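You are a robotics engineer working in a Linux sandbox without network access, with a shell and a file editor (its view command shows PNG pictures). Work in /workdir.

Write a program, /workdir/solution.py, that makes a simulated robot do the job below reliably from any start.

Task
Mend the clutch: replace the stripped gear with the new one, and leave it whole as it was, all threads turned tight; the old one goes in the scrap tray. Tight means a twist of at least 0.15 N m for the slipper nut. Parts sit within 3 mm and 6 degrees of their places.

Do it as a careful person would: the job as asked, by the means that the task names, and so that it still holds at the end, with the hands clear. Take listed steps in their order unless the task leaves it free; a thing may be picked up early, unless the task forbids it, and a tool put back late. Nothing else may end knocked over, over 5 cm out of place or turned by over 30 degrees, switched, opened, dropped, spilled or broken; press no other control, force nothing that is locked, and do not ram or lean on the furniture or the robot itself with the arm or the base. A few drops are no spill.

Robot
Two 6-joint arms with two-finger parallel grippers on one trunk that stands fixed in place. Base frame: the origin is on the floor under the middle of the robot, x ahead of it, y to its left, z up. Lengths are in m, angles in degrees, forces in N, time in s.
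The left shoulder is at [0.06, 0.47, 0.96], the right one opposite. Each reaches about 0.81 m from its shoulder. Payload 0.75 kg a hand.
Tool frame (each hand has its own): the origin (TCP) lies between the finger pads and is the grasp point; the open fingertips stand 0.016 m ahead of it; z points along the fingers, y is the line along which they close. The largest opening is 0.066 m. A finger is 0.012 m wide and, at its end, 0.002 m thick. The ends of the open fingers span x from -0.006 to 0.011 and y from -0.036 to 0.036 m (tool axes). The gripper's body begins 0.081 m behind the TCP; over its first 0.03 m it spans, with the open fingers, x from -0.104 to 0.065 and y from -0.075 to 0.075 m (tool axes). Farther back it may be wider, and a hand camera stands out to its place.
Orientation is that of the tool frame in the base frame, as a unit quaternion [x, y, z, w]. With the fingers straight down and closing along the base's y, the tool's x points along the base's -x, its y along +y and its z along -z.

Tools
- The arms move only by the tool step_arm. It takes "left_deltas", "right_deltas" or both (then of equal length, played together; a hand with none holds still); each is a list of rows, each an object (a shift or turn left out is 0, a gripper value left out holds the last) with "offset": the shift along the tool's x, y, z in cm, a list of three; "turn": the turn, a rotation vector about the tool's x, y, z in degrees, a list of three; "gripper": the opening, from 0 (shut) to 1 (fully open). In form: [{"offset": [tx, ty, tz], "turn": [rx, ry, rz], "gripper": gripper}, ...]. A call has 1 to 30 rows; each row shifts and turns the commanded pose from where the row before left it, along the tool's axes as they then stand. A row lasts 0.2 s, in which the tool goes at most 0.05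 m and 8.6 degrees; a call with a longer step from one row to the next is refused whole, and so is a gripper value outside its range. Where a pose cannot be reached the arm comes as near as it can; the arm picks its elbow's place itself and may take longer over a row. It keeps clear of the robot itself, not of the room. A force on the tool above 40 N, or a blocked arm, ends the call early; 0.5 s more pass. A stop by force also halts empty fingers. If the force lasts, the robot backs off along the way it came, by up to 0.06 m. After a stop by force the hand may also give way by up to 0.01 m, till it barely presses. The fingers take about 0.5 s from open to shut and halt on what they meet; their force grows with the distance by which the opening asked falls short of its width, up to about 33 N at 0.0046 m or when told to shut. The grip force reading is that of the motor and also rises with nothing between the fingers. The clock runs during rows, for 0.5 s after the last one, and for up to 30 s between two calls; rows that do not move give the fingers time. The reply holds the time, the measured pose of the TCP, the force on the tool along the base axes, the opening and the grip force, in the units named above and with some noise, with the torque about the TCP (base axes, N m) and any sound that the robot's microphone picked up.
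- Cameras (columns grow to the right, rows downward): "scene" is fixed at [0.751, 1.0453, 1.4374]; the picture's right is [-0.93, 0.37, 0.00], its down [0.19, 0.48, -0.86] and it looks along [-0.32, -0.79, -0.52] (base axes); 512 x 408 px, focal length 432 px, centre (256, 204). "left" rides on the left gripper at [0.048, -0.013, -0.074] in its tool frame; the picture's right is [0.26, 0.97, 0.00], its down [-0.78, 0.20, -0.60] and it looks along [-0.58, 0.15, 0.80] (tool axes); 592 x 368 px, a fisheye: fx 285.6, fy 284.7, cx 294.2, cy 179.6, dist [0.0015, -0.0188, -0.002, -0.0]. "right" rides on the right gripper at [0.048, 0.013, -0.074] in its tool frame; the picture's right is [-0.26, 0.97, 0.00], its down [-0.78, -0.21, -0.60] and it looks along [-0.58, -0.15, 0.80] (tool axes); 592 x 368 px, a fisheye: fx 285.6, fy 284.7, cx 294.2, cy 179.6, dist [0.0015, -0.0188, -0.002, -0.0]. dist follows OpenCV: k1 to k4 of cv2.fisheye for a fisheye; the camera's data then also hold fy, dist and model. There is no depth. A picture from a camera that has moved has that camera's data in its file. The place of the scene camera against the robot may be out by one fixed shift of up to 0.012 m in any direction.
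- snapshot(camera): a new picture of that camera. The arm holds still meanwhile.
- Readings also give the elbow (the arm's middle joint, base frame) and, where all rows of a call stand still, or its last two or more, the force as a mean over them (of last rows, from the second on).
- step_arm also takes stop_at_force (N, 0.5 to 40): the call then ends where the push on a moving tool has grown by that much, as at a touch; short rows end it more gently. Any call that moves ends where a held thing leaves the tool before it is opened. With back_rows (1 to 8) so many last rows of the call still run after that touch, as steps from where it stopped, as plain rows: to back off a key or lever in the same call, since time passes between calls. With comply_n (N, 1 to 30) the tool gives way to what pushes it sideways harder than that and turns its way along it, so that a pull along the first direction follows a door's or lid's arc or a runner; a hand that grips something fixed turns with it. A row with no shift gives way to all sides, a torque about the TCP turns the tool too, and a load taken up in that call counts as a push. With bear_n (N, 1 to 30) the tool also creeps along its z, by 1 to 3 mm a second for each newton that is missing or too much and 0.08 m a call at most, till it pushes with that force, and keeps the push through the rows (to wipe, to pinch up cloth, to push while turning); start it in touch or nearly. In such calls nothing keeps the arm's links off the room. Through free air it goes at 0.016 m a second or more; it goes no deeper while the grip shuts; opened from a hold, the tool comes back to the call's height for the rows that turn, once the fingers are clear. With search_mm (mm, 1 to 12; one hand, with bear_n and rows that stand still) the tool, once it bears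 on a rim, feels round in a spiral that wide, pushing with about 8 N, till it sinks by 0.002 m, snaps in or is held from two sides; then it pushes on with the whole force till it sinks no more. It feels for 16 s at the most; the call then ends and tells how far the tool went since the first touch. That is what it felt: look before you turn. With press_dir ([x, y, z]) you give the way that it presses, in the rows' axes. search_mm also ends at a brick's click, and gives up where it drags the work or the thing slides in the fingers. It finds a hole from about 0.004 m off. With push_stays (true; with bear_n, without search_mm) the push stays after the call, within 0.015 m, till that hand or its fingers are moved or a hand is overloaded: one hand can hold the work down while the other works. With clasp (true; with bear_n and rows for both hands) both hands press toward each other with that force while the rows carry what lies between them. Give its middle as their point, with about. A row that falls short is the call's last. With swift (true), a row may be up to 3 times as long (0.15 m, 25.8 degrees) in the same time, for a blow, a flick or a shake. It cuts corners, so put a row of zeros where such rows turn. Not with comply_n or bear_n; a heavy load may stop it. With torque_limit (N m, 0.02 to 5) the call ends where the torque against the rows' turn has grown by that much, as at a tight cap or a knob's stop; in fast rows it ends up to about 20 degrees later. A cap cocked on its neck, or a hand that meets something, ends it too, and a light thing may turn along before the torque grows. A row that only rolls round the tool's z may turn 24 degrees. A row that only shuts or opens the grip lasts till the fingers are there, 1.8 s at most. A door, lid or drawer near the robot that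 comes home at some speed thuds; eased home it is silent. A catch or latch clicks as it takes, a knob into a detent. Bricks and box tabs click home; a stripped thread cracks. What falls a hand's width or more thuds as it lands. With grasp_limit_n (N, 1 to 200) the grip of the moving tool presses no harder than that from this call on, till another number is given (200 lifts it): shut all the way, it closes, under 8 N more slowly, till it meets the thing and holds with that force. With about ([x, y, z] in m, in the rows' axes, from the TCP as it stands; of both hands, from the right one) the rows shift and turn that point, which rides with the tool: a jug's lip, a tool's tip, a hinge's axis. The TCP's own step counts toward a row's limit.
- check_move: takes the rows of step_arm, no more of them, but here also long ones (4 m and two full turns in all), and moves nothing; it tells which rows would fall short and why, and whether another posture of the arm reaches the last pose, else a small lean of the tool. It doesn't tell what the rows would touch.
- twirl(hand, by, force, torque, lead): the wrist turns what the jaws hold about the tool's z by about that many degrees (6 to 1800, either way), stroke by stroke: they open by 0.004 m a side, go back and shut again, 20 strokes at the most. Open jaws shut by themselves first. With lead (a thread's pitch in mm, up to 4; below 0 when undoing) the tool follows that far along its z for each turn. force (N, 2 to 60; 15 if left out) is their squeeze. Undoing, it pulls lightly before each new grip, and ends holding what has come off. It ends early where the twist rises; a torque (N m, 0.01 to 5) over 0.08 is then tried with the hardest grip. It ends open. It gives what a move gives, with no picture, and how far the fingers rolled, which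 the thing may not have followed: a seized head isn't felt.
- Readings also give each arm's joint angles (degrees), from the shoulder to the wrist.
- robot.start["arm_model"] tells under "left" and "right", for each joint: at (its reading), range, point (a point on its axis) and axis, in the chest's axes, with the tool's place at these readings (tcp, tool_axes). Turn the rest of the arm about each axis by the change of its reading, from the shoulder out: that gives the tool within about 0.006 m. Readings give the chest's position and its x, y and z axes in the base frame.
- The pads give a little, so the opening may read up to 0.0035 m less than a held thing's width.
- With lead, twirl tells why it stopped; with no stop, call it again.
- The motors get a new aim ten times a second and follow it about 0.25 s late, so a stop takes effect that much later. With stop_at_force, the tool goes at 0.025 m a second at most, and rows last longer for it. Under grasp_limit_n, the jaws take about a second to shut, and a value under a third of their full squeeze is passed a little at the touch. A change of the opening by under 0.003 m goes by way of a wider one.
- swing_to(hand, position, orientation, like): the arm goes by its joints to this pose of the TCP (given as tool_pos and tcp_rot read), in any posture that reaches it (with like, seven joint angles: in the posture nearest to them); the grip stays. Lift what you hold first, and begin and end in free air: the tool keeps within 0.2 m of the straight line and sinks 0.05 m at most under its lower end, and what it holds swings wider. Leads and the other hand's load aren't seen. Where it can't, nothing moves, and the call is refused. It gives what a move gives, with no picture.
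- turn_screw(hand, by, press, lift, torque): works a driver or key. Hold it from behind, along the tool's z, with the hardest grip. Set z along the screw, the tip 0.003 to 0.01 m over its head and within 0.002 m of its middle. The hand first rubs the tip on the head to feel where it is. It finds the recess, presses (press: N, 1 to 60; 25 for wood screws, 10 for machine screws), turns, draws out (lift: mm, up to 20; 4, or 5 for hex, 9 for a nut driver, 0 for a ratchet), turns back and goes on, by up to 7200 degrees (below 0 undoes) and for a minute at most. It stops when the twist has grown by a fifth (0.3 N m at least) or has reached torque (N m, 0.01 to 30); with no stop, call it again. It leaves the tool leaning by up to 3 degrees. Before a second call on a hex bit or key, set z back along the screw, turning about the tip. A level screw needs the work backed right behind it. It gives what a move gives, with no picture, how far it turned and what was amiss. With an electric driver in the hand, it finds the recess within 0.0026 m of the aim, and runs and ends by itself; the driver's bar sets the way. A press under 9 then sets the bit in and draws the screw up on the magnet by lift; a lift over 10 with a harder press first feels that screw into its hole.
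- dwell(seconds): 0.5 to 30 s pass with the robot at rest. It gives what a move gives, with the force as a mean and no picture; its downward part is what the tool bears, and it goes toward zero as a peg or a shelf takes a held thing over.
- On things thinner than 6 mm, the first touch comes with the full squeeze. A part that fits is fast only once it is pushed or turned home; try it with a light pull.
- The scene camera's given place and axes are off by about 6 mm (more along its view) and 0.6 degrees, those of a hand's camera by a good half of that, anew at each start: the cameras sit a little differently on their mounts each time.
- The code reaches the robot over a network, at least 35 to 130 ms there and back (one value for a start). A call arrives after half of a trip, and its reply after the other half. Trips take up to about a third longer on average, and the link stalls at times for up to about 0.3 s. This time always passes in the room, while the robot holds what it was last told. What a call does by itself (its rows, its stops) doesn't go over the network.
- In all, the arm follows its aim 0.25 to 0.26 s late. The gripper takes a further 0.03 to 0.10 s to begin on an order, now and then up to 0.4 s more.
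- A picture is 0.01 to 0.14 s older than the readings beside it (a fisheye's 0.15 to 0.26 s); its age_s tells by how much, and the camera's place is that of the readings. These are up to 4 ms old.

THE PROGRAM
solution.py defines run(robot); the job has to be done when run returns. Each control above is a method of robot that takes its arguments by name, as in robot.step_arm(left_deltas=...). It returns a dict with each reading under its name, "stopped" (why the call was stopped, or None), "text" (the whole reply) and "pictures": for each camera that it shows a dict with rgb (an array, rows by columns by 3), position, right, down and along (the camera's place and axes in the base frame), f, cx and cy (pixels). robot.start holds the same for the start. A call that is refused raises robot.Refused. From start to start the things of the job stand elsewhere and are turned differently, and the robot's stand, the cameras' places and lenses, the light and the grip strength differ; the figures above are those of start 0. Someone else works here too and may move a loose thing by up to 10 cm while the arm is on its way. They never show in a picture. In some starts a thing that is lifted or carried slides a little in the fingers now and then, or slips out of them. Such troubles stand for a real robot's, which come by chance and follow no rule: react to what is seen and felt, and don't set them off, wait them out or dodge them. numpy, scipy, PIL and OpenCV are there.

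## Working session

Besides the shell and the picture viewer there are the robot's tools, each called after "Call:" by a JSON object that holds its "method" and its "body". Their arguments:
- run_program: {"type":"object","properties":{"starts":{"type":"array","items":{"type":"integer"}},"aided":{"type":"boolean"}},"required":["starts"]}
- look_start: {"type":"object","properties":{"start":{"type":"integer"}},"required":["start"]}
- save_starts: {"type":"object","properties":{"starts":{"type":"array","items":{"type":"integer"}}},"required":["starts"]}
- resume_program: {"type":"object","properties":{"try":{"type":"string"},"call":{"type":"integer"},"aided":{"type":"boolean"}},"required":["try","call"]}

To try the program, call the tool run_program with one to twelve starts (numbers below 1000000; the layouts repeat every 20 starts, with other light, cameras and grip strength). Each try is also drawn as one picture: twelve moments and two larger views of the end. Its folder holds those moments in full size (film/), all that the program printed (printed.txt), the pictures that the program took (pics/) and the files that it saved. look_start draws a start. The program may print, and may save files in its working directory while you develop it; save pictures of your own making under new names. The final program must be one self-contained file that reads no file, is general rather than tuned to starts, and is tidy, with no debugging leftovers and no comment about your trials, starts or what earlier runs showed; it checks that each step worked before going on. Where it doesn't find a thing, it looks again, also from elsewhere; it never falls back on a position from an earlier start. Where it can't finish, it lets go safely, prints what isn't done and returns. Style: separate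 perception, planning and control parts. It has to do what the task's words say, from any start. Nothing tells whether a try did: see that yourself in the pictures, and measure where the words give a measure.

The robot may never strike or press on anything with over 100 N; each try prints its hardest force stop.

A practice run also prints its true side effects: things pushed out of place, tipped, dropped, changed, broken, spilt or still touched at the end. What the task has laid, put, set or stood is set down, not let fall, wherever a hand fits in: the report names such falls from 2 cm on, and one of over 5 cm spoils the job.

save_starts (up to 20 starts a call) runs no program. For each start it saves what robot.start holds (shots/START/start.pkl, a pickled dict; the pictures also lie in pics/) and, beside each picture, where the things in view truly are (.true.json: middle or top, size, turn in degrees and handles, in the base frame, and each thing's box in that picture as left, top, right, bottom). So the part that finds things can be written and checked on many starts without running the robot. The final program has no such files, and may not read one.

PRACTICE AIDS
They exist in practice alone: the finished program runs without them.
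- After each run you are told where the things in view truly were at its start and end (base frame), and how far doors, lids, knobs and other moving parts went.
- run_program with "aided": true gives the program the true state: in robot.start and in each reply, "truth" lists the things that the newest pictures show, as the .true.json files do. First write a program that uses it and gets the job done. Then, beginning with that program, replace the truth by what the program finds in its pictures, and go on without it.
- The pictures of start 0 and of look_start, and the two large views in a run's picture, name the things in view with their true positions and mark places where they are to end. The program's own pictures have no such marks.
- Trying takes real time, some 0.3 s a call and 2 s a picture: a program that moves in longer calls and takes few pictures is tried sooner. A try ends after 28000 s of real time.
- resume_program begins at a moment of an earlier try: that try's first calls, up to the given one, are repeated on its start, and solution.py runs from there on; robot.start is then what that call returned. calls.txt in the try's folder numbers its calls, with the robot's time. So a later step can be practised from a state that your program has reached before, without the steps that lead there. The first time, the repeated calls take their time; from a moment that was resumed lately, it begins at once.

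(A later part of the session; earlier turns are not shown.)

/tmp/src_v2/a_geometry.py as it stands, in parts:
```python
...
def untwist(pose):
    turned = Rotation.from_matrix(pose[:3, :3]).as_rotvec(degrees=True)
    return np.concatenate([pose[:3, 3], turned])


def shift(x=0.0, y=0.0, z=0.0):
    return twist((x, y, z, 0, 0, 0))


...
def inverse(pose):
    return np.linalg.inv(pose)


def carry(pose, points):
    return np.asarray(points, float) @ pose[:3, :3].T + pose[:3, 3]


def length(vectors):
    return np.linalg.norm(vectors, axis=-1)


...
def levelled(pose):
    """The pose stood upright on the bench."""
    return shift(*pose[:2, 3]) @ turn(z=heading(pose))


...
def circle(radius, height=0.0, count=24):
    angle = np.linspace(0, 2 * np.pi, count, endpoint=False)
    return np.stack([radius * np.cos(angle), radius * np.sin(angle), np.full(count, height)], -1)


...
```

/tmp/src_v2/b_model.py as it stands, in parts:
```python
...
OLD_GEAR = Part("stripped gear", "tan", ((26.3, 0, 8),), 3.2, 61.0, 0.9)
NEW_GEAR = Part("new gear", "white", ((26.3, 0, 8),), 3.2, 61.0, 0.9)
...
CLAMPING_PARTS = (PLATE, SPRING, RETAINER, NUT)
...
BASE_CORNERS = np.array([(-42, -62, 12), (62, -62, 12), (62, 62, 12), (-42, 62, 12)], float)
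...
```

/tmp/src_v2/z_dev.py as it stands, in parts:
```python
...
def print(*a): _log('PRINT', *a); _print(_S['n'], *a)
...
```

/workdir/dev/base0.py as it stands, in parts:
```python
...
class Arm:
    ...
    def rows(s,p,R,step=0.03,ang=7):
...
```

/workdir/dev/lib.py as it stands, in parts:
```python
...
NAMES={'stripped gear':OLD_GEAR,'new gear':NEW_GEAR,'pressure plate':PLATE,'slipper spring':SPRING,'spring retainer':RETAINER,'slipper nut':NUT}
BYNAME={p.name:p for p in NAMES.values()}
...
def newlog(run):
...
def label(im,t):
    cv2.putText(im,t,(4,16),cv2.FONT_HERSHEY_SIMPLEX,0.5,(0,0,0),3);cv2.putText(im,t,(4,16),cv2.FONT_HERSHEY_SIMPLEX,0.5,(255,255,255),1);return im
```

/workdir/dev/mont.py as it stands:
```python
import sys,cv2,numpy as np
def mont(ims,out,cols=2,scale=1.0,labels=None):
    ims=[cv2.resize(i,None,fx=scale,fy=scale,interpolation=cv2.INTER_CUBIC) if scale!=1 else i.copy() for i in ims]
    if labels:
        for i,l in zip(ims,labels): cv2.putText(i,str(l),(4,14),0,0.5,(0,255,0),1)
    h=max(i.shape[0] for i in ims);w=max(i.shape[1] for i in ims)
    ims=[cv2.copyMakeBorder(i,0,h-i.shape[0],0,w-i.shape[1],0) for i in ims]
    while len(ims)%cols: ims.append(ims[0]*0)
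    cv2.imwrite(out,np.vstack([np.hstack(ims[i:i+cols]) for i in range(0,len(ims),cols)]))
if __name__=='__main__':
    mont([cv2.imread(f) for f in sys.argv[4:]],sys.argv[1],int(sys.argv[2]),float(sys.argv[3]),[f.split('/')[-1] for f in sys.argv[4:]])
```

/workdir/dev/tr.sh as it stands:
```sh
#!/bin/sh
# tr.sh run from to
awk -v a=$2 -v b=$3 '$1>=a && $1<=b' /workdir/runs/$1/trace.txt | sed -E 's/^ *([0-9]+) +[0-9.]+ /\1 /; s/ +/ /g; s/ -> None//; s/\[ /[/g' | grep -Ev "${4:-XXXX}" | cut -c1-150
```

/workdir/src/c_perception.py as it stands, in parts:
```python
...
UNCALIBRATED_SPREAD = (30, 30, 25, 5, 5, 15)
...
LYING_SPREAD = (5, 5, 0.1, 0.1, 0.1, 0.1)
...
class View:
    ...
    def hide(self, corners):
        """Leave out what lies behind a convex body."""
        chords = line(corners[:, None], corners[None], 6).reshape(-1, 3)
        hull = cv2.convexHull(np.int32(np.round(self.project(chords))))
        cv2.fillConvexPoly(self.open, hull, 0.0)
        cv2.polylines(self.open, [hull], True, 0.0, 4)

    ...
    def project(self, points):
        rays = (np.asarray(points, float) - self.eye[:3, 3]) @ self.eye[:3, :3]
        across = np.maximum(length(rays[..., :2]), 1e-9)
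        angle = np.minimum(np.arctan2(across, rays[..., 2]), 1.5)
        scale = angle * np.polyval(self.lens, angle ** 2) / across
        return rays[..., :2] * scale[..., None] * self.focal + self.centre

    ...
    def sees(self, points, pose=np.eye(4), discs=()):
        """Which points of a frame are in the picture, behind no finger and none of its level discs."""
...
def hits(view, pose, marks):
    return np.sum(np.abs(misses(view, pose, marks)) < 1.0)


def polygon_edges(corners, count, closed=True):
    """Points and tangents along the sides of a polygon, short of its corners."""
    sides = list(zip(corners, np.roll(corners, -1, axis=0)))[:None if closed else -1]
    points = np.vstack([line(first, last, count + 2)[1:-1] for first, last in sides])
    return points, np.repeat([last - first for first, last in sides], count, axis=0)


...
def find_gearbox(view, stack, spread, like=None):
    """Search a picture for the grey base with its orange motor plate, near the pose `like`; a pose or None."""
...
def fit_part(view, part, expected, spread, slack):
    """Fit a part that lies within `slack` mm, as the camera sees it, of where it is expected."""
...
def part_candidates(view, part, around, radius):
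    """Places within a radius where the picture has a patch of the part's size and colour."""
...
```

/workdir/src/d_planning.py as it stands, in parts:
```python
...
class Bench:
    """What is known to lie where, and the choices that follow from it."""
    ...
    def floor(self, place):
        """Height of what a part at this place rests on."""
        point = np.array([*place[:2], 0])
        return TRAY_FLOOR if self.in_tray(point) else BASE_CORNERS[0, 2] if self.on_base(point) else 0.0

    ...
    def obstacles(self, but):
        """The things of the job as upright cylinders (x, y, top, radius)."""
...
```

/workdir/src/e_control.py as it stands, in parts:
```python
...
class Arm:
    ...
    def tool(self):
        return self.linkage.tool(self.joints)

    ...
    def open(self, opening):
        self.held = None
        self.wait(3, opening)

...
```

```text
truly, at the start (base frame, m): new gear middle [0.337, -0.047, 0.854], turned 13.0 degrees; pressure plate middle [0.368, 0.11, 0.925], turned -90.0 degrees; slipper spring middle [0.368, 0.11, 0.938], turned -90.0 degrees; spring retainer middle [0.368, 0.11, 0.949], turned -90.0 degrees; slipper nut middle [0.368, 0.11, 0.958], turned -90.0 degrees; stripped gear middle [0.368, 0.11, 0.915], turned -90.0 degrees; scrap tray top [0.378, -0.176, 0.854], turned 102.0 degrees; scrap tray middle [0.378, -0.176, 0.86], turned 102.0 degrees; gearbox middle [0.378, 0.11, 0.906], turned -90.0 degrees; steering wheel middle [0.566, 0.256, 1.002], turned to 0.0 degrees (shut 0.0, open 35.0); steering trim knob middle [0.607, 0.268, 1.043], turned to -0.0 degrees (shut -90.0, open 90.0); transmitter power switch middle [0.607, 0.317, 1.042], slid to 0.0 (shut 0.0, open 0.008); truing lever middle [0.626, 0.003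, 1.005], turned to -0.0 degrees (shut 0.0, open 28.0); radio transmitter middle [0.61, 0.282, 0.966], turned -90.0 degrees; yellow-ringed spare front wheel middle [0.56, 0.15, 0.867], turned -90.0 degrees; truer switch middle [0.594, 0.054, 0.89], slid to 0.0 (shut 0.0, open 0.012)
truly, at the end (base frame, m): new gear middle [0.368, 0.11, 0.915], turned 63.0 degrees; pressure plate middle [0.368, 0.11, 0.925], turned -100.0 degrees; slipper spring middle [0.367, 0.11, 0.938], turned -55.0 degrees; slipper nut middle [0.367, 0.11, 0.958], turned -61.0 degrees; stripped gear middle [0.375, -0.178, 0.858], turned -104.0 degrees; scrap tray top [0.378, -0.176, 0.854], turned 102.0 degrees; clutch leaflet middle [0.382, 0.536, 0.983], turned -86.0 degrees; steering wheel middle [0.571, 0.264, 1.002], turned to 0.2 degrees (shut 0.0, open 35.0); steering trim knob middle [0.613, 0.277, 1.043], turned to -0.0 degrees (shut -90.0, open 90.0); scrap tray middle [0.378, -0.176, 0.86], turned 102.0 degrees; gearbox middle [0.377, 0.11, 0.906], turned -90.0 degrees; throttle trigger middle [0.614, 0.319, 0.951], turned to -0.0 degrees (shut 0.0, open 24.0); radio transmitter middle [0.615, 0.291, 0.966], turned -88.0 degrees
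truly, parts that move: steering wheel turns from 0 (shut) to 35 (open) degrees: 0 at the start, 0 to 0.2 on the way, 0.2 at the end; steering trim knob turns from -90 (shut) to 90 (open) degrees: -0 at the start, -0 to -0 on the way, -0 at the end; transmitter power switch slides from 0 (shut) to 8 (open) mm: 0 at the start, 0 to 0 on the way, 0 at the end; truing lever turns from 0 (shut) to 28 (open) degrees: -0 at the start, -0 to -0 on the way, -0 at the end; truer switch slides from 0 (shut) to 12 (open) mm: 0 at the start, 0 to 0 on the way, 0 at the end; truer arbor turns from 0 (shut) to 360 (open) degrees: -0 at the start, -0 to -0 on the way, -0 at the end; throttle trigger turns from 0 (shut) to 24 (open) degrees: -0 at the start, -0 to -0 on the way, -0 at the end
717 Setback: the spring retainer is not seen where it was.
735 Setback: the spring retainer is not seen where it was.
750 Setback: the spring retainer is not seen where it was.
1034 The clutch is mended.

start 58: the program ran to its end; ended at 635 s after 497 calls; force stops 0; side effects: slip gear is still touched; slipper leaflet is still touched; picture: runs/018_start58/film.png
truly, at the start (base frame, m): new gear middle [0.308, -0.118, 0.854], turned -113.0 degrees; pressure plate middle [0.368, 0.06, 0.925], turned -90.0 degrees; slipper spring middle [0.368, 0.06, 0.938], turned -90.0 degrees; spring retainer middle [0.368, 0.06, 0.949], turned -90.0 degrees; slipper nut middle [0.368, 0.06, 0.958], turned -90.0 degrees; stripped gear middle [0.368, 0.06, 0.915], turned -90.0 degrees; scrap tray top [0.424, -0.172, 0.854], turned -74.0 degrees; gearbox middle [0.378, 0.06, 0.906], turned -90.0 degrees; steering wheel middle [0.566, 0.206, 1.002], turned to 0.0 degrees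 (shut 0.0, open 35.0); scrap tray middle [0.424, -0.172, 0.86], turned -74.0 degrees; steering trim knob middle [0.607, 0.218, 1.043], turned to -0.0 degrees (shut -90.0, open 90.0); transmitter power switch middle [0.607, 0.267, 1.042], slid to 0.0 (shut 0.0, open 0.008); radio transmitter middle [0.61, 0.232, 0.966], turned -90.0 degrees; clutch leaflet middle [0.391, 0.464, 0.983], turned -91.0 degrees; throttle trigger middle [0.61, 0.259, 0.951], turned to -0.0 degrees (shut 0.0, open 24.0); yellow-ringed spare front wheel middle [0.56, 0.1, 0.867], turned -90.0 degrees
truly, at the end (base frame, m): new gear middle [0.632, 0.412, 0.935], turned -44.0 degrees; pressure plate middle [0.305, -0.035, 0.856], turned -140.0 degrees; slipper spring middle [0.303, 0.144, 0.857], turned -167.0 degrees; spring retainer middle [0.466, 0.07, 0.854], turned -105.0 degrees; slipper nut middle [0.481, 0.129, 0.855], turned -82.0 degrees; stripped gear middle [0.421, -0.175, 0.858], turned -80.0 degrees; scrap tray top [0.424, -0.172, 0.854], turned -74.0 degrees; red charging lead middle [0.628, 0.436, 0.853]; black charging lead middle [0.63, 0.444, 0.854]; charger start key middle [0.744, 0.494, 0.9], slid to -0.0 (shut 0.0, open 0.002); throttle trigger middle [0.61, 0.259, 0.951], turned to -0.0 degrees (shut 0.0, open 24.0); charging lead plug middle [0.566, 0.532, 0.853], turned 8.0 degrees; charge current switch middle [0.786, 0.476, 0.904], slid to 0.0 (shut 0.0, open 0.012); radio transmitter middle [0.61, 0.232, 0.966], turned -90.0 degrees; battery charger middle [0.78, 0.51, 0.874], turned -90.0 degrees; yellow-ringed spare rear wheel middle [0.78, 0.31, 0.88], turned -90.0 degrees
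truly, parts that move: steering wheel turns from 0 (shut) to 35 (open) degrees: 0 at the start, 0 to 0 on the way, 0 at the end; steering trim knob turns from -90 (shut) to 90 (open) degrees: -0 at the start, -0 to -0 on the way, -0 at the end; transmitter power switch slides from 0 (shut) to 8 (open) mm: 0 at the start, 0 to 0 on the way, 0 at the end; throttle trigger turns from 0 (shut) to 24 (open) degrees: -0 at the start, -0 to -0 on the way, -0 at the end; truing lever turns from 0 (shut) to 28 (open) degrees: -0 at the start, -0 to -0 on the way, -0 at the end; truer arbor turns from 0 (shut) to 360 (open) degrees: -0 at the start, -0 to -0 on the way, -0 at the end; truer switch slides from 0 (shut) to 12 (open) mm: 0 at the start, 0 to 0 on the way, 0 at the end; pack C connector turns from 0 (shut) to 40 (open) degrees: -0 at the start, -0 to -0 on the way, -0 at the end
420 Setback: the new gear is not seen where it was.
469 Setback: the left arm stopped: stopped in row 5 (left hand): the arm was blocked (hand on something outside); the commanded pose is now the measured one.
473 Setback: the left arm stopped: stopped in row 5 (left hand): the arm was blocked (hand on something outside); the commanded pose is now the measured one.
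477 Setback: the left arm stopped: stopped in row 7 (left hand): the arm was blocked (forearm on something outside); the commanded pose is now the measured one.
483 Setback: the left arm stopped: stopped in row 7 (left hand): the arm was blocked (forearm on something outside); the commanded pose is now the measured one.
487 Setback: the left arm stopped: stopped in row 7 (left hand): the arm was blocked (forearm on something outside); the commanded pose is now the measured one.
491 Setback: the left arm stopped: stopped in row 7 (left hand): the arm was blocked (forearm on something outside); the commanded pose is now the measured one.
497 Setback: the left arm stopped: stopped in row 7 (left hand): the arm was blocked (forearm on something outside); the commanded pose is now the measured one.
497 Not done: put the new gear on the shaft; put the pressure plate on the shaft; put the spring on the shaft; put the spring retainer on the shaft; put the slipper nut on the shaft; tighten the slipper nut.

start 59: the program ran to its end; ended at 1296 s after 1204 calls; force stops 0; side effects: none; picture: runs/018_start59/film.png
truly, at the start (base frame, m): new gear middle [0.468, 0.036, 0.854], turned -22.0 degrees; pressure plate middle [0.418, 0.16, 0.925], turned -90.0 degrees; slipper nut middle [0.418, 0.16, 0.958], turned -90.0 degrees; stripped gear middle [0.418, 0.16, 0.915], turned -90.0 degrees; scrap tray top [0.471, -0.105, 0.854], turned -160.0 degrees; scrap tray middle [0.471, -0.105, 0.86], turned -160.0 degrees; gearbox middle [0.428, 0.16, 0.906], turned -90.0 degrees; steering wheel middle [0.616, 0.306, 1.002], turned to 0.0 degrees (shut 0.0, open 35.0); steering trim knob middle [0.657, 0.318, 1.043], turned to -0.0 degrees (shut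 -90.0, open 90.0); transmitter power switch middle [0.657, 0.367, 1.042], slid to 0.0 (shut 0.0, open 0.008); radio transmitter middle [0.66, 0.332, 0.966], turned -90.0 degrees; yellow-ringed spare front wheel middle [0.61, 0.2, 0.867], turned -90.0 degrees; truing lever middle [0.676, 0.053, 1.005], turned to -0.0 degrees (shut 0.0, open 28.0); truer switch middle [0.644, 0.104, 0.89], slid to 0.0 (shut 0.0, open 0.012); sanding block middle [0.64, -0.165, 0.865], turned 0.0 degrees; truer arbor middle [0.683, 0.03, 0.92], turned to -0.0 degrees (shut 0.0, open 360.0)
truly, at the end (base frame, m): new gear middle [0.418, 0.161, 0.915], turned 15.0 degrees; pressure plate middle [0.418, 0.16, 0.925], turned -102.0 degrees; slipper spring middle [0.417, 0.161, 0.938], turned -95.0 degrees; slipper nut middle [0.417, 0.16, 0.958], turned -167.0 degrees; stripped gear middle [0.472, -0.104, 0.858], turned -141.0 degrees; scrap tray top [0.471, -0.105, 0.854], turned -160.0 degrees; steering wheel middle [0.616, 0.306, 1.002], turned to 0.0 degrees (shut 0.0, open 35.0); gearbox middle [0.427, 0.16, 0.906], turned -91.0 degrees; clutch leaflet middle [0.443, 0.667, 0.983], turned -95.0 degrees
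truly, parts that move: steering wheel turns from 0 (shut) to 35 (open) degrees: 0 at the start, 0 to 0 on the way, 0 at the end; steering trim knob turns from -90 (shut) to 90 (open) degrees: -0 at the start, -0 to -0 on the way, -0 at the end; transmitter power switch slides from 0 (shut) to 8 (open) mm: 0 at the start, 0 to 0 on the way, 0 at the end; truing lever turns from 0 (shut) to 28 (open) degrees: -0 at the start, -0 to -0 on the way, -0 at the end; truer switch slides from 0 (shut) to 12 (open) mm: 0 at the start, 0 to 0 on the way, 0 at the end; truer arbor turns from 0 (shut) to 360 (open) degrees: -0 at the start, -0 to -0 on the way, -0 at the end; throttle trigger turns from 0 (shut) to 24 (open) degrees: -0 at the start, -0 to -0 on the way, -0 at the end
1204 The clutch is mended.

start 61: the program ran to its end; ended at 1262 s after 1105 calls; force stops 0; side effects: none; picture: runs/018_start61/film.png
truly, at the start (base frame, m): new gear middle [0.387, 0.051, 0.854], turned 90.0 degrees; pressure plate middle [0.418, 0.16, 0.925], turned -90.0 degrees; slipper spring middle [0.418, 0.16, 0.938], turned -90.0 degrees; slipper nut middle [0.418, 0.16, 0.958], turned -90.0 degrees; stripped gear middle [0.418, 0.16, 0.915], turned -90.0 degrees; scrap tray top [0.463, -0.088, 0.854], turned -56.0 degrees; scrap tray middle [0.463, -0.088, 0.86], turned -56.0 degrees; gearbox middle [0.428, 0.16, 0.906], turned -90.0 degrees; steering wheel middle [0.616, 0.306, 1.002], turned to 0.0 degrees (shut 0.0, open 35.0); steering trim knob middle [0.657, 0.318, 1.043], turned to -0.0 degrees (shut -90.0, open 90.0); truing lever middle [0.676, 0.053, 1.005], turned to -0.0 degrees (shut 0.0, open 28.0); transmitter power switch middle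 [0.657, 0.367, 1.042], slid to 0.0 (shut 0.0, open 0.008); yellow-ringed spare front wheel middle [0.61, 0.2, 0.867], turned -90.0 degrees; sanding block middle [0.64, -0.165, 0.865], turned 0.0 degrees; truer arbor middle [0.683, 0.03, 0.92], turned to -0.0 degrees (shut 0.0, open 360.0); radio transmitter middle [0.66, 0.332, 0.966], turned -90.0 degrees
truly, at the end (base frame, m): new gear middle [0.417, 0.16, 0.915], turned 139.0 degrees; pressure plate middle [0.418, 0.16, 0.925], turned -100.0 degrees; slipper spring middle [0.418, 0.16, 0.938], turned -94.0 degrees; spring retainer middle [0.418, 0.16, 0.949], turned -92.0 degrees; slipper nut middle [0.418, 0.16, 0.958], turned -146.0 degrees; stripped gear middle [0.46, -0.089, 0.858], turned -54.0 degrees; scrap tray top [0.463, -0.088, 0.854], turned -56.0 degrees; steering wheel middle [0.616, 0.306, 1.002], turned to 0.0 degrees (shut 0.0, open 35.0); gearbox middle [0.428, 0.16, 0.906], turned -90.0 degrees; clutch leaflet middle [0.468, 0.64, 0.983], turned -90.0 degrees; steering trim knob middle [0.657, 0.318, 1.043], turned to -0.0 degrees (shut -90.0, open 90.0)
truly, parts that move: steering wheel turns from 0 (shut) to 35 (open) degrees: 0 at the start, 0 to 0 on the way, 0 at the end; steering trim knob turns from -90 (shut) to 90 (open) degrees: -0 at the start, -0 to -0 on the way, -0 at the end; truing lever turns from 0 (shut) to 28 (open) degrees: -0 at the start, -0 to -0 on the way, -0 at the end; transmitter power switch slides from 0 (shut) to 8 (open) mm: 0 at the start, 0 to 0 on the way, 0 at the end; truer arbor turns from 0 (shut) to 360 (open) degrees: -0 at the start, -0 to -0 on the way, -0 at the end; throttle trigger turns from 0 (shut) to 24 (open) degrees: -0 at the start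, -0 to -0 on the way, -0 at the end; truer switch slides from 0 (shut) to 12 (open) mm: 0 at the start, 0 to 0 on the way, 0 at the end
1105 The clutch is mended.

start 63: the program ran to its end; ended at 1158 s after 999 calls; force stops 0; side effects: none; picture: runs/018_start63/film.png
truly, at the start (base frame, m): new gear middle [0.452, -0.084, 0.854], turned -144.0 degrees; pressure plate middle [0.368, 0.11, 0.925], turned -90.0 degrees; slipper spring middle [0.368, 0.11, 0.938], turned -90.0 degrees; spring retainer middle [0.368, 0.11, 0.949], turned -90.0 degrees; slipper nut middle [0.368, 0.11, 0.958], turned -90.0 degrees; stripped gear middle [0.368, 0.11, 0.915], turned -90.0 degrees; scrap tray top [0.324, -0.151, 0.854], turned -92.0 degrees; gearbox middle [0.378, 0.11, 0.906], turned -90.0 degrees; scrap tray middle [0.324, -0.151, 0.86], turned -92.0 degrees; steering wheel middle [0.566, 0.256, 1.002], turned to 0.0 degrees (shut 0.0, open 35.0); steering trim knob middle [0.607, 0.268, 1.043], turned to -0.0 degrees (shut -90.0, open 90.0); yellow-ringed spare front wheel middle [0.56, 0.15, 0.867], turned -90.0 degrees; transmitter power switch middle [0.607, 0.317, 1.042], slid to 0.0 (shut 0.0, open 0.008); radio transmitter middle [0.61, 0.282, 0.966], turned -90.0 degrees; throttle trigger middle [0.61, 0.309, 0.951], turned to -0.0 degrees (shut 0.0, open 24.0); truing lever middle [0.626, 0.003, 1.005], turned to -0.0 degrees (shut 0.0, open 28.0)
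truly, at the end (base frame, m): new gear middle [0.367, 0.111, 0.915], turned 20.0 degrees; pressure plate middle [0.367, 0.11, 0.925], turned -91.0 degrees; slipper spring middle [0.366, 0.11, 0.938], turned -92.0 degrees; spring retainer middle [0.367, 0.11, 0.949], turned -100.0 degrees; slipper nut middle [0.367, 0.11, 0.958], turned -75.0 degrees; stripped gear middle [0.322, -0.149, 0.858], turned -104.0 degrees; clutch leaflet middle [0.387, 0.512, 0.983], turned -92.0 degrees; steering wheel middle [0.566, 0.256, 1.002], turned to 0.0 degrees (shut 0.0, open 35.0); scrap tray middle [0.325, -0.152, 0.86], turned -92.0 degrees; transmitter power switch middle [0.607, 0.317, 1.042], slid to 0.0 (shut 0.0, open 0.008); steering trim knob middle [0.607, 0.268, 1.043], turned to -0.0 degrees (shut -90.0, open 90.0); gearbox middle [0.377, 0.11, 0.906], turned -91.0 degrees; throttle trigger middle [0.61, 0.309, 0.951], turned to -0.0 degrees (shut 0.0, open 24.0); radio transmitter middle [0.61, 0.282, 0.966], turned -90.0 degrees
truly, parts that move: steering wheel turns from 0 (shut) to 35 (open) degrees: 0 at the start, 0 to 0 on the way, 0 at the end; steering trim knob turns from -90 (shut) to 90 (open) degrees: -0 at the start, -0 to -0 on the way, -0 at the end; transmitter power switch slides from 0 (shut) to 8 (open) mm: 0 at the start, 0 to 0 on the way, 0 at the end; throttle trigger turns from 0 (shut) to 24 (open) degrees: -0 at the start, -0 to -0 on the way, -0 at the end; truing lever turns from 0 (shut) to 28 (open) degrees: -0 at the start, -0 to -0 on the way, -0 at the end; truer switch slides from 0 (shut) to 12 (open) mm: 0 at the start, 0 to 0 on the way, 0 at the end; truer arbor turns from 0 (shut) to 360 (open) degrees: -0 at the start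, -0 to -0 on the way, -0 at the end
383 Setback: the new gear is not seen where it was.
999 The clutch is mended.
```

```bash
cd /workdir; dev/tr.sh 018_start45 0 30 | head -5; cat > /tmp/t.py <<'E'
import sys; sys.path.insert(0,'/workdir/dev')
from lib import *
L=newlog('018_start45')
ims=[]
for i in range(3):
    v=L['view'](i)
    v.dbg=None
    g=find_gearbox(v,[OLD_GEAR,*CLAMPING_PARTS],UNCALIBRATED_SPREAD)
    print(i,v.r['side'],v.r['where'],None if g is None else untwist(g),v.dbg)
    im=np.uint8(v.rgb[...,::-1]).copy()
    if g is not None:
        for p in v.project(carry(g,polygon_edges(BASE_CORNERS,20)[0])): cv2.circle(im,tuple(np.int32(p)),1,(0,255,0),-1)
    ims.append(label(im,str(i)))
mont(ims[:2],'/tmp/m.png',2,1)
E
python /tmp/t.py; echo; dev/tr.sh 018_start58 405 470 'settle|track|feel' | head -30
```

```text
0 > survey 
8 > calibrate right [616.46 -255.66 -1.13] (stripped gear,pressure plate,spring,spring retainer)
29 PRINT Setback: the right camera's views of the gearbox do not agree.
29 > survey 
0 left survey [ 616.46 -255.66   -1.13   -0.38    0.31  -86.54] (np.float64(0.7142857142857143), np.float64(2.142857142857143))
1 right survey/calibrate None None
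2 right survey/calibrate None None

415 TRUTH v43 stripped gear [421. -175. 8.] tilt 0
415 confirm stripped gear [1] [414.51 -177.76 3.96]
415 > bring new gear on the shaft
415 > take_from_bench new gear on the shaft
420 PRINT Setback: the new gear is not seen where it was.
420 > bring new gear on the shaft
420 > locate new gear
420 > search [428.16 -4.23 56.55] the new gear
424 take_stock v45 [0] tray [416.91 -174.67 -0.03] brass[474. 125. -0.] black[459. 66. -0.] red[298. 141. -0.] blue[298. -39. 0.] tan[415. -178. 4.]
426 take_stock v46 [0] tray [416.91 -174.67 -0.03] brass[474. 125. -0.] black[459. 66. -0.] red[298. 141. -0.] blue[298. -39. 0.] tan[415. -178. 4.]
428 take_stock v47 [0] tray [416.91 -174.67 -0.03] brass[474. 125. -0.] black[460. 67. -0.] red[298. 137. 0.] blue[299. -38. 0.] tan[415. -178. 4.]
430 take_stock v48 [0] tray [416.91 -174.67 -0.03] brass[476. 125. -0.] black[461. 66. -0.] red[298. 137. 0.] blue[299. -38. 0.] tan[415. -178. 4.]
434 take_stock v49 [0] tray [417.56 -176.53 -0. ] brass[476. 125. -0.] black[461. 66. -0.] red[298. 137. 0.] blue[299. -38. 0.] tan[415. -178. 4.]
437 take_stock v50 [0] tray [417.82 -175. -0.06] brass[473. 125. -0.] black[459. 66. -0.] red[298. 137. 0.] blue[299. -38. 0.] tan[415. -179. 4.]
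439 take_stock v51 [0] tray [416.47 -176.17 -0.03] brass[474. 124. -0.] black[459. 66. -0.] red[296. 136. -0.] blue[298. -38. 0.] tan[415. -177. 4.] w
439 > take_from_bench new gear on the shaft
445 confirm new gear [1] [302.41 -120.98 0.01]
463 seize new gear [302.41 -120.98 1.16] [301.59 -118.46 20.59] [11] [4.49 0. 19.3 -0.31 20.17 -0.23] o=52.6
464 > set_down new gear on the shaft
468 TRUTH v53 new gear [583. 383. 141.] tilt 2
468 held v53 [0.07 -0.2 -0.08 -0.09 0.18] 0.85 o=52.4
468 take_stock v53 [0] tray [416.47 -176.17 -0.03] brass[474. 124. -0.] black[459. 66. -0.] red[296. 136. -0.] blue[298. -38. 0.] tan[415. -177. 4.]
469 STOP stopped in row 5 (left hand): the arm was blocked (hand on something outside); the commanded pose is now the measured one {}
469 PRINT Setback: the left arm stopped: stopped in row 5 (left hand): the arm was blocked (hand on something outside); the commanded pose is now the 
470 > set_down new gear on the bench
```

View /tmp/m.png

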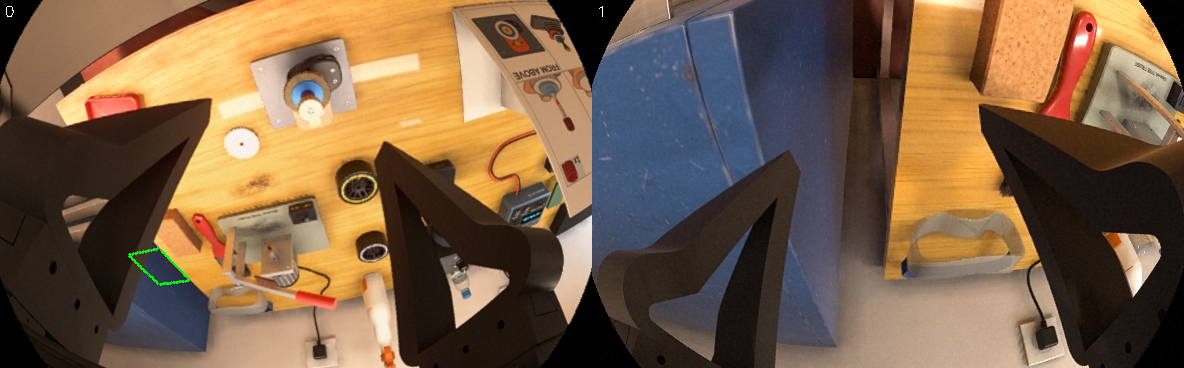

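```bash
cd /workdir && cat dev/t_plan.py; grep -o "take_stock v[0-9]*\|white\[[^]]*\]" runs/018_start58/trace.txt | head -24 | tr '\n' ' '; echo; grep -o "take_stock v[0-9]*\|white\[[^]]*\]" runs/018_start63/trace.txt | head -34 | tr '\n' ' '; grep "TRUTH.*new gear" runs/018_start63/trace.txt | head -3
```

```text
import sys;sys.path.insert(0,'/workdir/dev')
from lib import *
import time
ims=[]
for run in sys.argv[1:]:
    L=newlog(run)
    class R: start=L['start']
    m=Mechanic(R);K=m.arms['left'].linkage;K.offsets,K.mount,K.base=L['cal']['left']
    idx=[i for i,r in enumerate(L['views']) if r['where'].startswith('survey')];G=L['views'][idx[-1]]['gearbox']
    m.bench=b=Bench(G,K,m.arms['right'].linkage);t=time.time()
    for i in idx: m.take_stock(L['view'](i,True))
    rel=lambda p:None if p is None else np.round(p[:2]-G[:2,3]).astype(int)
    print(run,G[:2,3].round(),'tray',rel(b.tray[:3,3]),'new',rel(b.loose[NEW_GEAR][:3,3]),'%.1fs'%(time.time()-t))
    im=cv2.resize(np.uint8(np.dstack([(b.headroom<0)*150,(b.room>0)*100,(b.votes>0)*120])),None,fx=3,fy=3,interpolation=0)
    px=lambda p:tuple(np.int32((p[:2]-b.cells[0,0,:2])/5*3))
    for o in b.obstacles(None): cv2.circle(im,px(o),int(o[3]*.6),(255,255,255),1)
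    for p,goal in [(p,BENCH) for p in CLAMPING_PARTS[::-1]]+[(OLD_GEAR,TRAY),(NEW_GEAR,SHAFT)]:
        for k in range(4):
            if b.whereabouts(p)==goal:break
            t=time.time();h,s=b.next_leg(p,goal)
            b.stack.remove(p) if p in b.stack else b.loose.pop(p)
            if s is None: b.stack.append(p);continue
            c,y=b.grasps(p,s[None],h);b.loose[p]=shift(*s);cv2.circle(im,px(s),int(p.radius*.6),(0,255,0),-1)
            cv2.polylines(im,[cv2.convexHull(np.int32([px(q) for q in carry(b.grasp(p,s,h),HAND_BODY)]))],True,(0,255,0))
            print('  %s %s%d %s y%d c%.0f'%(p.colour,h.linkage.side[0],h.lean,rel(s),y[0],c[0]),end='')
    print(' %.1fs'%(time.time()-t));ims.append(im[60:540,210:480])
mont(ims,'/tmp/m.png',6,.9)
white[431.  -1.  -0.] white[431.  -1.  -0.] white[431.  -1.  -0.] white[431.  -1.  -0.] white[431.  -1.  -0.] white[431.  -1.  -0.] white[431.  -1.  -0.] white[431.  -1.  -0.] white[431.  -1.  -0.] white[431.  -1.  -0.] white[431.  -1.  -0.] white[431.  -1.  -0.] white[431.  -1.  -0.] white[431.  -1.  -0.] white[431.  -1.  -0.] white[ 302. -121.   -0.] 
white[452. -89.   0.] white[453. -91.  -0.] white[452. -91.  -0.] white[452. -92.  -0.] white[452. -92.  -0.] white[451. -91.  -0.] white[451. -91.  -0.] white[452. -93.  -0.] white[453. -91.  -0.] white[453. -91.  -0.] white[453. -91.  -0.] white[453. -91.  -0.] white[450. -92.  -0.] white[ 432. -151.   -0.]  383  499.3        TRUTH v41 new gear [ 430. -144.    4.] tilt 0
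 412  533.0       TRUTH v44 new gear [377. -33. 140.] tilt 1
 433  555.3        TRUTH v45 new gear [392. -14.   4.] tilt 0
```

```bash
cd /workdir && python dev/t_plan.py 018_start50 018_start51 018_start58 018_start49 018_start59 018_start47 2>&1 | cut -c1-260; dev/tr.sh 018_start50 150 275 'settle|track|feel|roll|nut_h|is_on|seize|held' | cut -c1-140 | head -24
```

```text
018_start50 [366. 110.] tray [   8 -240] new [ 128 -202] 3.2s
  brass l0 [115  40] y-36 c0  black l0 [115 -20] y-72 c1  red l0 [-80  25] y-60 c0  blue l0 [ -50 -110] y-60 c0  tan l30 [   8 -240] y-72 c21  white r30 [  25 -110] y60 c9  white l20 [-65 100] y12 c19 0.1s
018_start51 [365. 114.] tray [  14 -286] new [ -29 -158] 3.0s
  brass l0 [ 85 100] y-36 c0  black l0 [115  55] y-36 c0  red l0 [-20 100] y-48 c0  blue l0 [115 -20] y-72 c1  tan l0 [-65 -95] y-72 c0  tan r0 [  14 -286] y48 c0  white l10 [ -20 -125] y-60 c3 0.1s
018_start58 [363.  57.] tray [  54 -232] new [ 68 -58] 3.9s
  brass l0 [115  70] y-48 c0  black l0 [100  10] y-24 c1  red l0 [-65  85] y-84 c1  blue l0 [-65 -95] y-60 c0  tan l20 [  10 -125] y-48 c6  tan r0 [  54 -232] y60 c1  white r10 [  -5 -110] y36 c4  white l10 [-20 115] y-12 c41 0.1s
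018_start49 [344.  63.] tray [ -18 -261] new [129 -89] 3.4s
  brass l0 [-20 115] y-48 c0  black l0 [ 40 115] y-36 c0  red l0 [100  70] y-36 c0  blue l0 [-65 160] y-60 c0  tan l0 [ -50 -110] y-60 c0  tan r0 [ -18 -261] y24 c1  white l30 [ -50 -110] y-48 c10 0.1s
018_start59 [412. 150.] tray [  49 -265] new [  48 -126] 2.5s
  brass l0 [-20 115] y-36 c0  black l0 [ 40 115] y-24 c0  red l0 [100  70] y-24 c0  blue l0 [-35 175] y-24 c0  tan l0 [ -50 -155] y-60 c0  tan r0 [  49 -265] y60 c1  white l10 [  -5 -125] y-48 c3 0.1s
018_start47 [435. 213.] tray [  77 -214] new [122 -80] 3.1s
  brass l0 [-20 115] y-24 c0  black l0 [ 40 115] y-24 c0  red l0 [100  70] y-24 c0  blue l0 [-65 145] y-12 c0  tan l30 [  77 -214] y-48 c21  white l30 [ -50 -125] y-48 c9 0.1s
151 TRUTH v20 slipper nut [485. 168. 139.] tilt 0
151 take_stock v20 [0] tray [374.06 -130.44 -0.01] white[494. -92. -0.]
162 TRUTH v21 slipper nut [482. 166. 5.] tilt 0
162 confirm slipper nut [1] [479.75 165.85 -0.02]
162 > bring spring retainer on the bench
162 > take_from_shaft spring retainer on the bench
191 > set_down spring retainer on the bench
194 TRUTH v23 spring retainer [471. 114. 140.] tilt 1
194 take_stock v23 [0] tray [374.06 -130.44 -0.01] white[494. -92. -0.] brass[585. 120. -0.]
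219 TRUTH v24 spring retainer [484. 104. 4.] tilt 0
219 confirm spring retainer [1] [481.68 103.42 0.06]
219 > bring spring on the bench
219 > take_from_shaft spring on the bench
240 > set_down spring on the bench
243 TRUTH v26 slipper spring [483. 166. 143.] tilt 0
243 take_stock v26 [0] tray [373.84 -130.84 -0.01] white[494. -92. -0.] brass[593. 129. 0.] black[482. 103. 0.]
265 PRINT Setback: the left hand stays 3.7 mm off its goal.
266 > set_down spring on the bench
268 TRUTH v27 slipper spring [482. 165. 145.] tilt 0
268 TRUTH v27 slipper nut [480. 167. 5.] tilt 0
268 take_stock v27 [0] tray [373.83 -130.48 -0.01] white[494. -92. -0.] brass[593. 129. 0.] black[482. 103. 0.]
```

View /tmp/m.png

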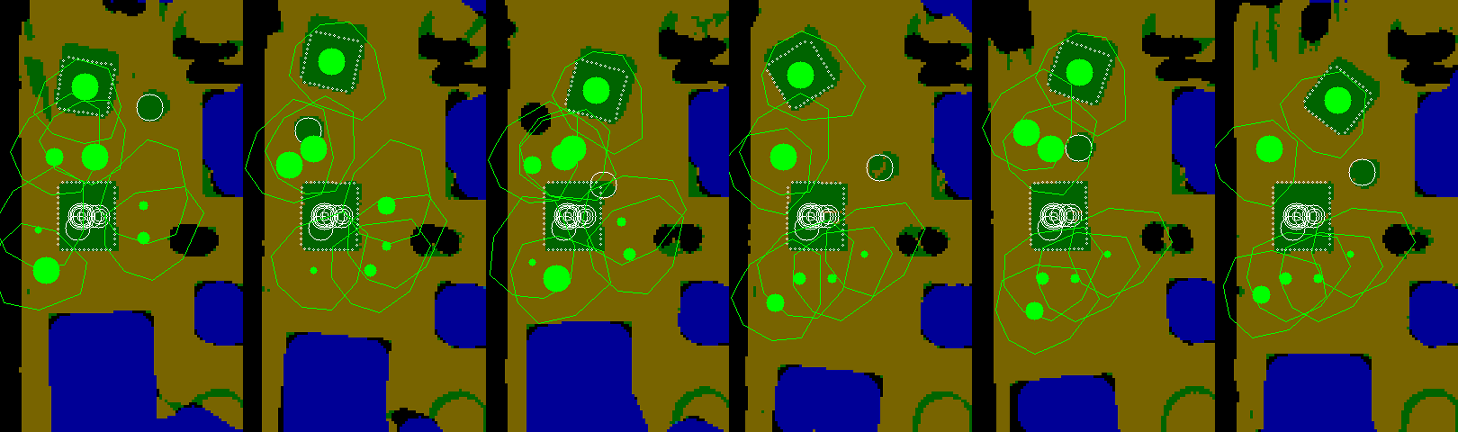

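```bash
cd /workdir && grep -n "TRUTH.*\(transmitter\|leaflet\)" runs/018_start5[01]/trace.txt | cut -c1-140; dev/tr.sh 018_start51 700 770 'settle|track|feel|roll|nut_h|is_on|seize|held|bring|take_from' | cut -c1-150 | head -20;  dev/tr.sh 018_start50 480 520 'track|feel|roll|nut_h|is_on|seize|held|bring|take_from' | cut -c1-150 | head
```

```text
runs/018_start50/trace.txt:173: 547  673.0       TRUTH v50 radio transmitter [611. 284. 116.] tilt 0
runs/018_start51/trace.txt:215: 708  835.8        TRUTH v55 radio transmitter [614. 282. 116.] tilt 0
runs/018_start51/trace.txt:231: 735  884.3        TRUTH v63 radio transmitter [616. 290. 116.] tilt 0
704 TRUTH v54 slipper spring [367. 110. 88.] tilt 0
708 TRUTH v55 radio transmitter [614. 282. 116.] tilt 0
708 confirm spring retainer [1] [575.21 179.25 0.02]
713 confirm spring retainer [1] [589.17 180.74 -0.01]
715 TRUTH v57 yellow-ringed spare front wheel [568. 152. 28.] tilt 19
715 confirm spring retainer [1] [597.59 186.18 0. ]
717 TRUTH v58 yellow-ringed spare front wheel [576. 158. 35.] tilt 37
717 PRINT Setback: the spring retainer is not seen where it was.
717 > locate spring retainer
717 > search [592.9 187.82 50.91] the spring retainer
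721 TRUTH v59 yellow-ringed spare front wheel [562. 152. 17.] tilt 0
721 take_stock v59 [0] tray [380.66 -172.25 -0.01] brass[449. 214. -0.] tan[378. -174. 4.]
724 take_stock v60 [0] tray [380.66 -172.25 -0.01] brass[449. 214. -0.] tan[378. -174. 4.]
727 take_stock v61 [0] tray [380.66 -172.25 -0.01] brass[449. 214. -0.] tan[378. -174. 4.] black[574. 134. -0.]
730 confirm spring retainer [1] [611.03 197.45 -0. ]
735 TRUTH v63 radio transmitter [616. 290. 116.] tilt 0
735 PRINT Setback: the spring retainer is not seen where it was.
735 > locate spring retainer
735 > search [607.77 196.28 53.93] the spring retainer
739 take_stock v64 [0] tray [380.51 -171.91 -0.01] brass[449. 214. -0.] tan[377. -173. 4.]
484 confirm new gear [1] [509.92 224.5 -0.03]
488 settle left [508.99 221.65 21.97] 1.00 [3] [-0.44 -0.93 1.08 -0.07 -0.21 -0.21]
514 PRINT Setback: the left hand stays 1.1 mm off its goal.
516 confirm new gear [1] [510.05 224.06 -0.03]
519 settle left [509.12 221.21 21.97] 1.00 [2] [-0.68 -0.3 -1.32 0.04 0.05 0.16]
```

```bash
cd /workdir && cat >> dev/lib.py <<'E'
def truepos(L,i):
    """last known true centres (program frame) and whether listed in view i"""
    if 'sh' not in L:
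        L['sh']=next(np.array(t['centre'])*1000*(1,1,0)+(0,0,850) for v in L['views'] for t in v['truth'] or [] if t['name']=='stripped gear')
        L['G']=levelled(next(v['gearbox'] for v in L['views'] if v['gearbox'] is not None))
    out={}
    for j in sorted(range(len(L['views'])),key=lambda j:-abs(j-i+0.1)-1000*(j>i)):
        for t in L['views'][j]['truth'] or []:
            if t['name'] in NAMES and 'centre' in t: out[NAMES[t['name']]]=(carry(L['G'],np.array(t['centre'])*1000-L['sh']),j==i)
    return out
E
cat > dev/t_find.py <<'E'
import sys;sys.path.insert(0,'/workdir/dev')
from lib import *
from multiprocessing import Pool
def job(run):
    L=newlog(run);rows=[]
    if all(v['gearbox'] is None for v in L['views']): return rows
    for i,r in enumerate(L['views']):
        w=r['where']
        if not('search' in w or 'calibrate' in w or w.endswith('set_down') or 'confirm' in w): continue
        if not np.any(L['cal'][r['side']][0]): continue
        v=L['view'](i,True);T=truepos(L,i)
        b=Bench(L['G'],L['K']['left'],L['K']['right']);b.tray=r['tray']
        if r['held']:
            p=BYNAME[r['held']];v.hide(carry(v.tool@r['in_hand'],np.vstack([circle(p.radius+2,z) for z in(0,p.height)])))
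        for p in NAMES.values():
            if 'survey' in w and p!=NEW_GEAR and i%3: continue
            t,listed=T.get(p,(np.zeros(3),False));lying=t[2]<15 and listed and r['held']!=p.name
            vis=v.sees(circle(p.radius,p.height)+t*(1,1,0),discs=b.obstacles(p)).mean() if lying else 0
            got=False
            for spot in part_candidates(v,p,v.eye[:2,3],300):
                f=fit_part(v,p,shift(*spot,b.floor(spot)),LYING_SPREAD,4+b.floor(spot)/2)
                ok=t[2]<15 and length((f.pose[:3,3]-t)[:2])<6+0.01*length(t-L['G'][:3,3]);got|=ok
                if f.support>0.5 or ok: rows.append(dict(run=run,i=i,part=p.name,ok=ok,vis=vis,sup=f.support,ev=v.debug[2],pose=f.pose,dist=length(v.eye[:3,3]-f.pose[:3,3]),rel=carry(inverse(L['G']),f.pose[:3,3]),hit=hits(v,f.pose,v.debug[0])/max(len(v.debug[0].points),1)))
            if vis>0.7 and not got: rows.append(dict(run=run,i=i,part=p.name,ok=True,vis=vis,sup=0,ev=np.zeros(3),pose=shift(*t[:2]),dist=length(v.eye[:3,3]-t),rel=t,hit=0))
    return rows
if __name__=='__main__':
    runs=[r[5:] for r in sorted(glob.glob('runs/01[568]_*'))]
    R=sum(Pool(2).map(job,runs,1),[]);pickle.dump(R,open('/tmp/find.pkl','wb'))
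E
time python dev/t_find.py; cat > dev/t_find2.py <<'E'
import sys;sys.path.insert(0,'/workdir/dev')
from lib import *
R=pickle.load(open('/tmp/find.pkl','rb'))
for p in BYNAME:
    for lo,hi in((0,170),(170,290),(290,380),(380,900)):
        r=[x for x in R if x['part']==p and lo<x['dist']<=hi];t=np.array([x['sup'] for x in r if x['ok'] and x['vis']>0.7]);f=np.array([x['sup'] for x in r if not x['ok']]+[0])
        print('%-16s<%d true n=%3d'%(p,hi,len(t)),np.percentile(t,(0,10,25,50)) if len(t) else '','false>.68: %d max %.2f'%((f>.68).sum(),f.max()))
E
python dev/t_find2.py
```

```text
stripped gear   <170 true n= 37 [0.74 0.79 0.82 0.85] false>.68: 49 max 0.95
stripped gear   <290 true n= 35 [0.77 0.8  0.86 0.88] false>.68: 129 max 0.98
stripped gear   <380 true n=  9 [0.   0.68 0.86 0.87] false>.68: 118 max 0.90
stripped gear   <900 true n=  8 [0. 0. 0. 0.] false>.68: 15 max 0.82
new gear        <170 true n= 61 [0.83 0.87 0.89 0.91] false>.68: 0 max 0.00
new gear        <290 true n= 58 [0.88 0.89 0.91 0.94] false>.68: 3 max 0.88
new gear        <380 true n=104 [0.   0.84 0.9  0.92] false>.68: 8 max 0.72
new gear        <900 true n= 28 [0.   0.   0.   0.41] false>.68: 0 max 0.61
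pressure plate  <170 true n= 46 [0.9  0.91 0.92 0.93] false>.68: 0 max 0.62
pressure plate  <290 true n= 22 [0.9  0.92 0.93 0.94] false>.68: 20 max 0.77
pressure plate  <380 true n= 17 [0.   0.75 0.85 0.91] false>.68: 10 max 0.79
pressure plate  <900 true n=  4 [0. 0. 0. 0.] false>.68: 4 max 0.80
spring          <170 true n= 57 [0.44 0.69 0.87 0.92] false>.68: 22 max 0.92
spring          <290 true n= 50 [0.   0.74 0.78 0.82] false>.68: 128 max 0.92
spring          <380 true n= 55 [0.   0.7  0.73 0.76] false>.68: 231 max 0.90
spring          <900 true n=  2 [0. 0. 0. 0.] false>.68: 11 max 0.81
spring retainer <170 true n= 46 [0.9  0.91 0.94 0.95] false>.68: 1 max 0.78
spring retainer <290 true n= 59 [0.   0.8  0.85 0.91] false>.68: 82 max 0.92
spring retainer <380 true n= 57 [0.   0.75 0.85 0.88] false>.68: 92 max 0.92
spring retainer <900 true n=  1 [0. 0. 0. 0.] false>.68: 3 max 0.88
slipper nut     <170 true n= 64 [0.   0.   0.91 0.93] false>.68: 0 max 0.66
slipper nut     <290 true n= 45 [0.   0.8  0.87 0.91] false>.68: 285 max 0.82
slipper nut     <380 true n= 59 [0.   0.   0.   0.87] false>.68: 386 max 0.82
slipper nut     <900 true n=  2 [0. 0. 0. 0.] false>.68: 37 max 0.81
real	5m7.439s
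user	9m35.150s
sys	0m21.284s
```

```bash
cd /workdir && cat > dev/t_find3.py <<'E'
import sys;sys.path.insert(0,'/workdir/dev')
from lib import *
R=pickle.load(open('/tmp/find.pkl','rb'));C={}
def crop(x):
    if x['run'] not in C: C[x['run']]=newlog(x['run'])
    v=C[x['run']]['view'](x['i'],True);p=BYNAME[x['part']]
    c=v.project(carry(x['pose'],(0,0,p.height/2)));s=(p.radius+14)*286/x['dist']*2;z=110/s
    M=np.float32([[z,0,55-c[0]*z],[0,z,55-c[1]*z]])
    im=np.uint8(np.clip(cv2.warpAffine(v.rgb[...,::-1]*(0.75+0.25*v.open[...,None]),M,(110,110),flags=cv2.INTER_CUBIC),0,255)).copy()
    return label(im,'%.2f %s/%d'%(x['sup'],x['run'][9:],x['i']))
ims=[];blank=np.zeros((110,110,3),np.uint8)
for p in BYNAME:
    sel=[]
    for x in sorted([x for x in R if x['part']==p and not x['ok']],key=lambda x:-x['sup']):
        if all(length(x['rel']-y['rel'])>20 for y in sel): sel.append(x)
        if len(sel)==8:break
    bad=sorted([x for x in R if x['part']==p and x['ok'] and x['vis']>.7 and x['dist']<340 and not(x['run']=='018_start50' and x['i']>26)],key=lambda x:x['sup'])
    ims+=([crop(x) for x in sel]+[blank]*8)[:8]+([crop(x) for x in bad[:10:2]]+[blank]*5)[:5]
mont(ims,'/tmp/m.png',13,1)
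E
python dev/t_find3.py
```

```text
(no output)
```

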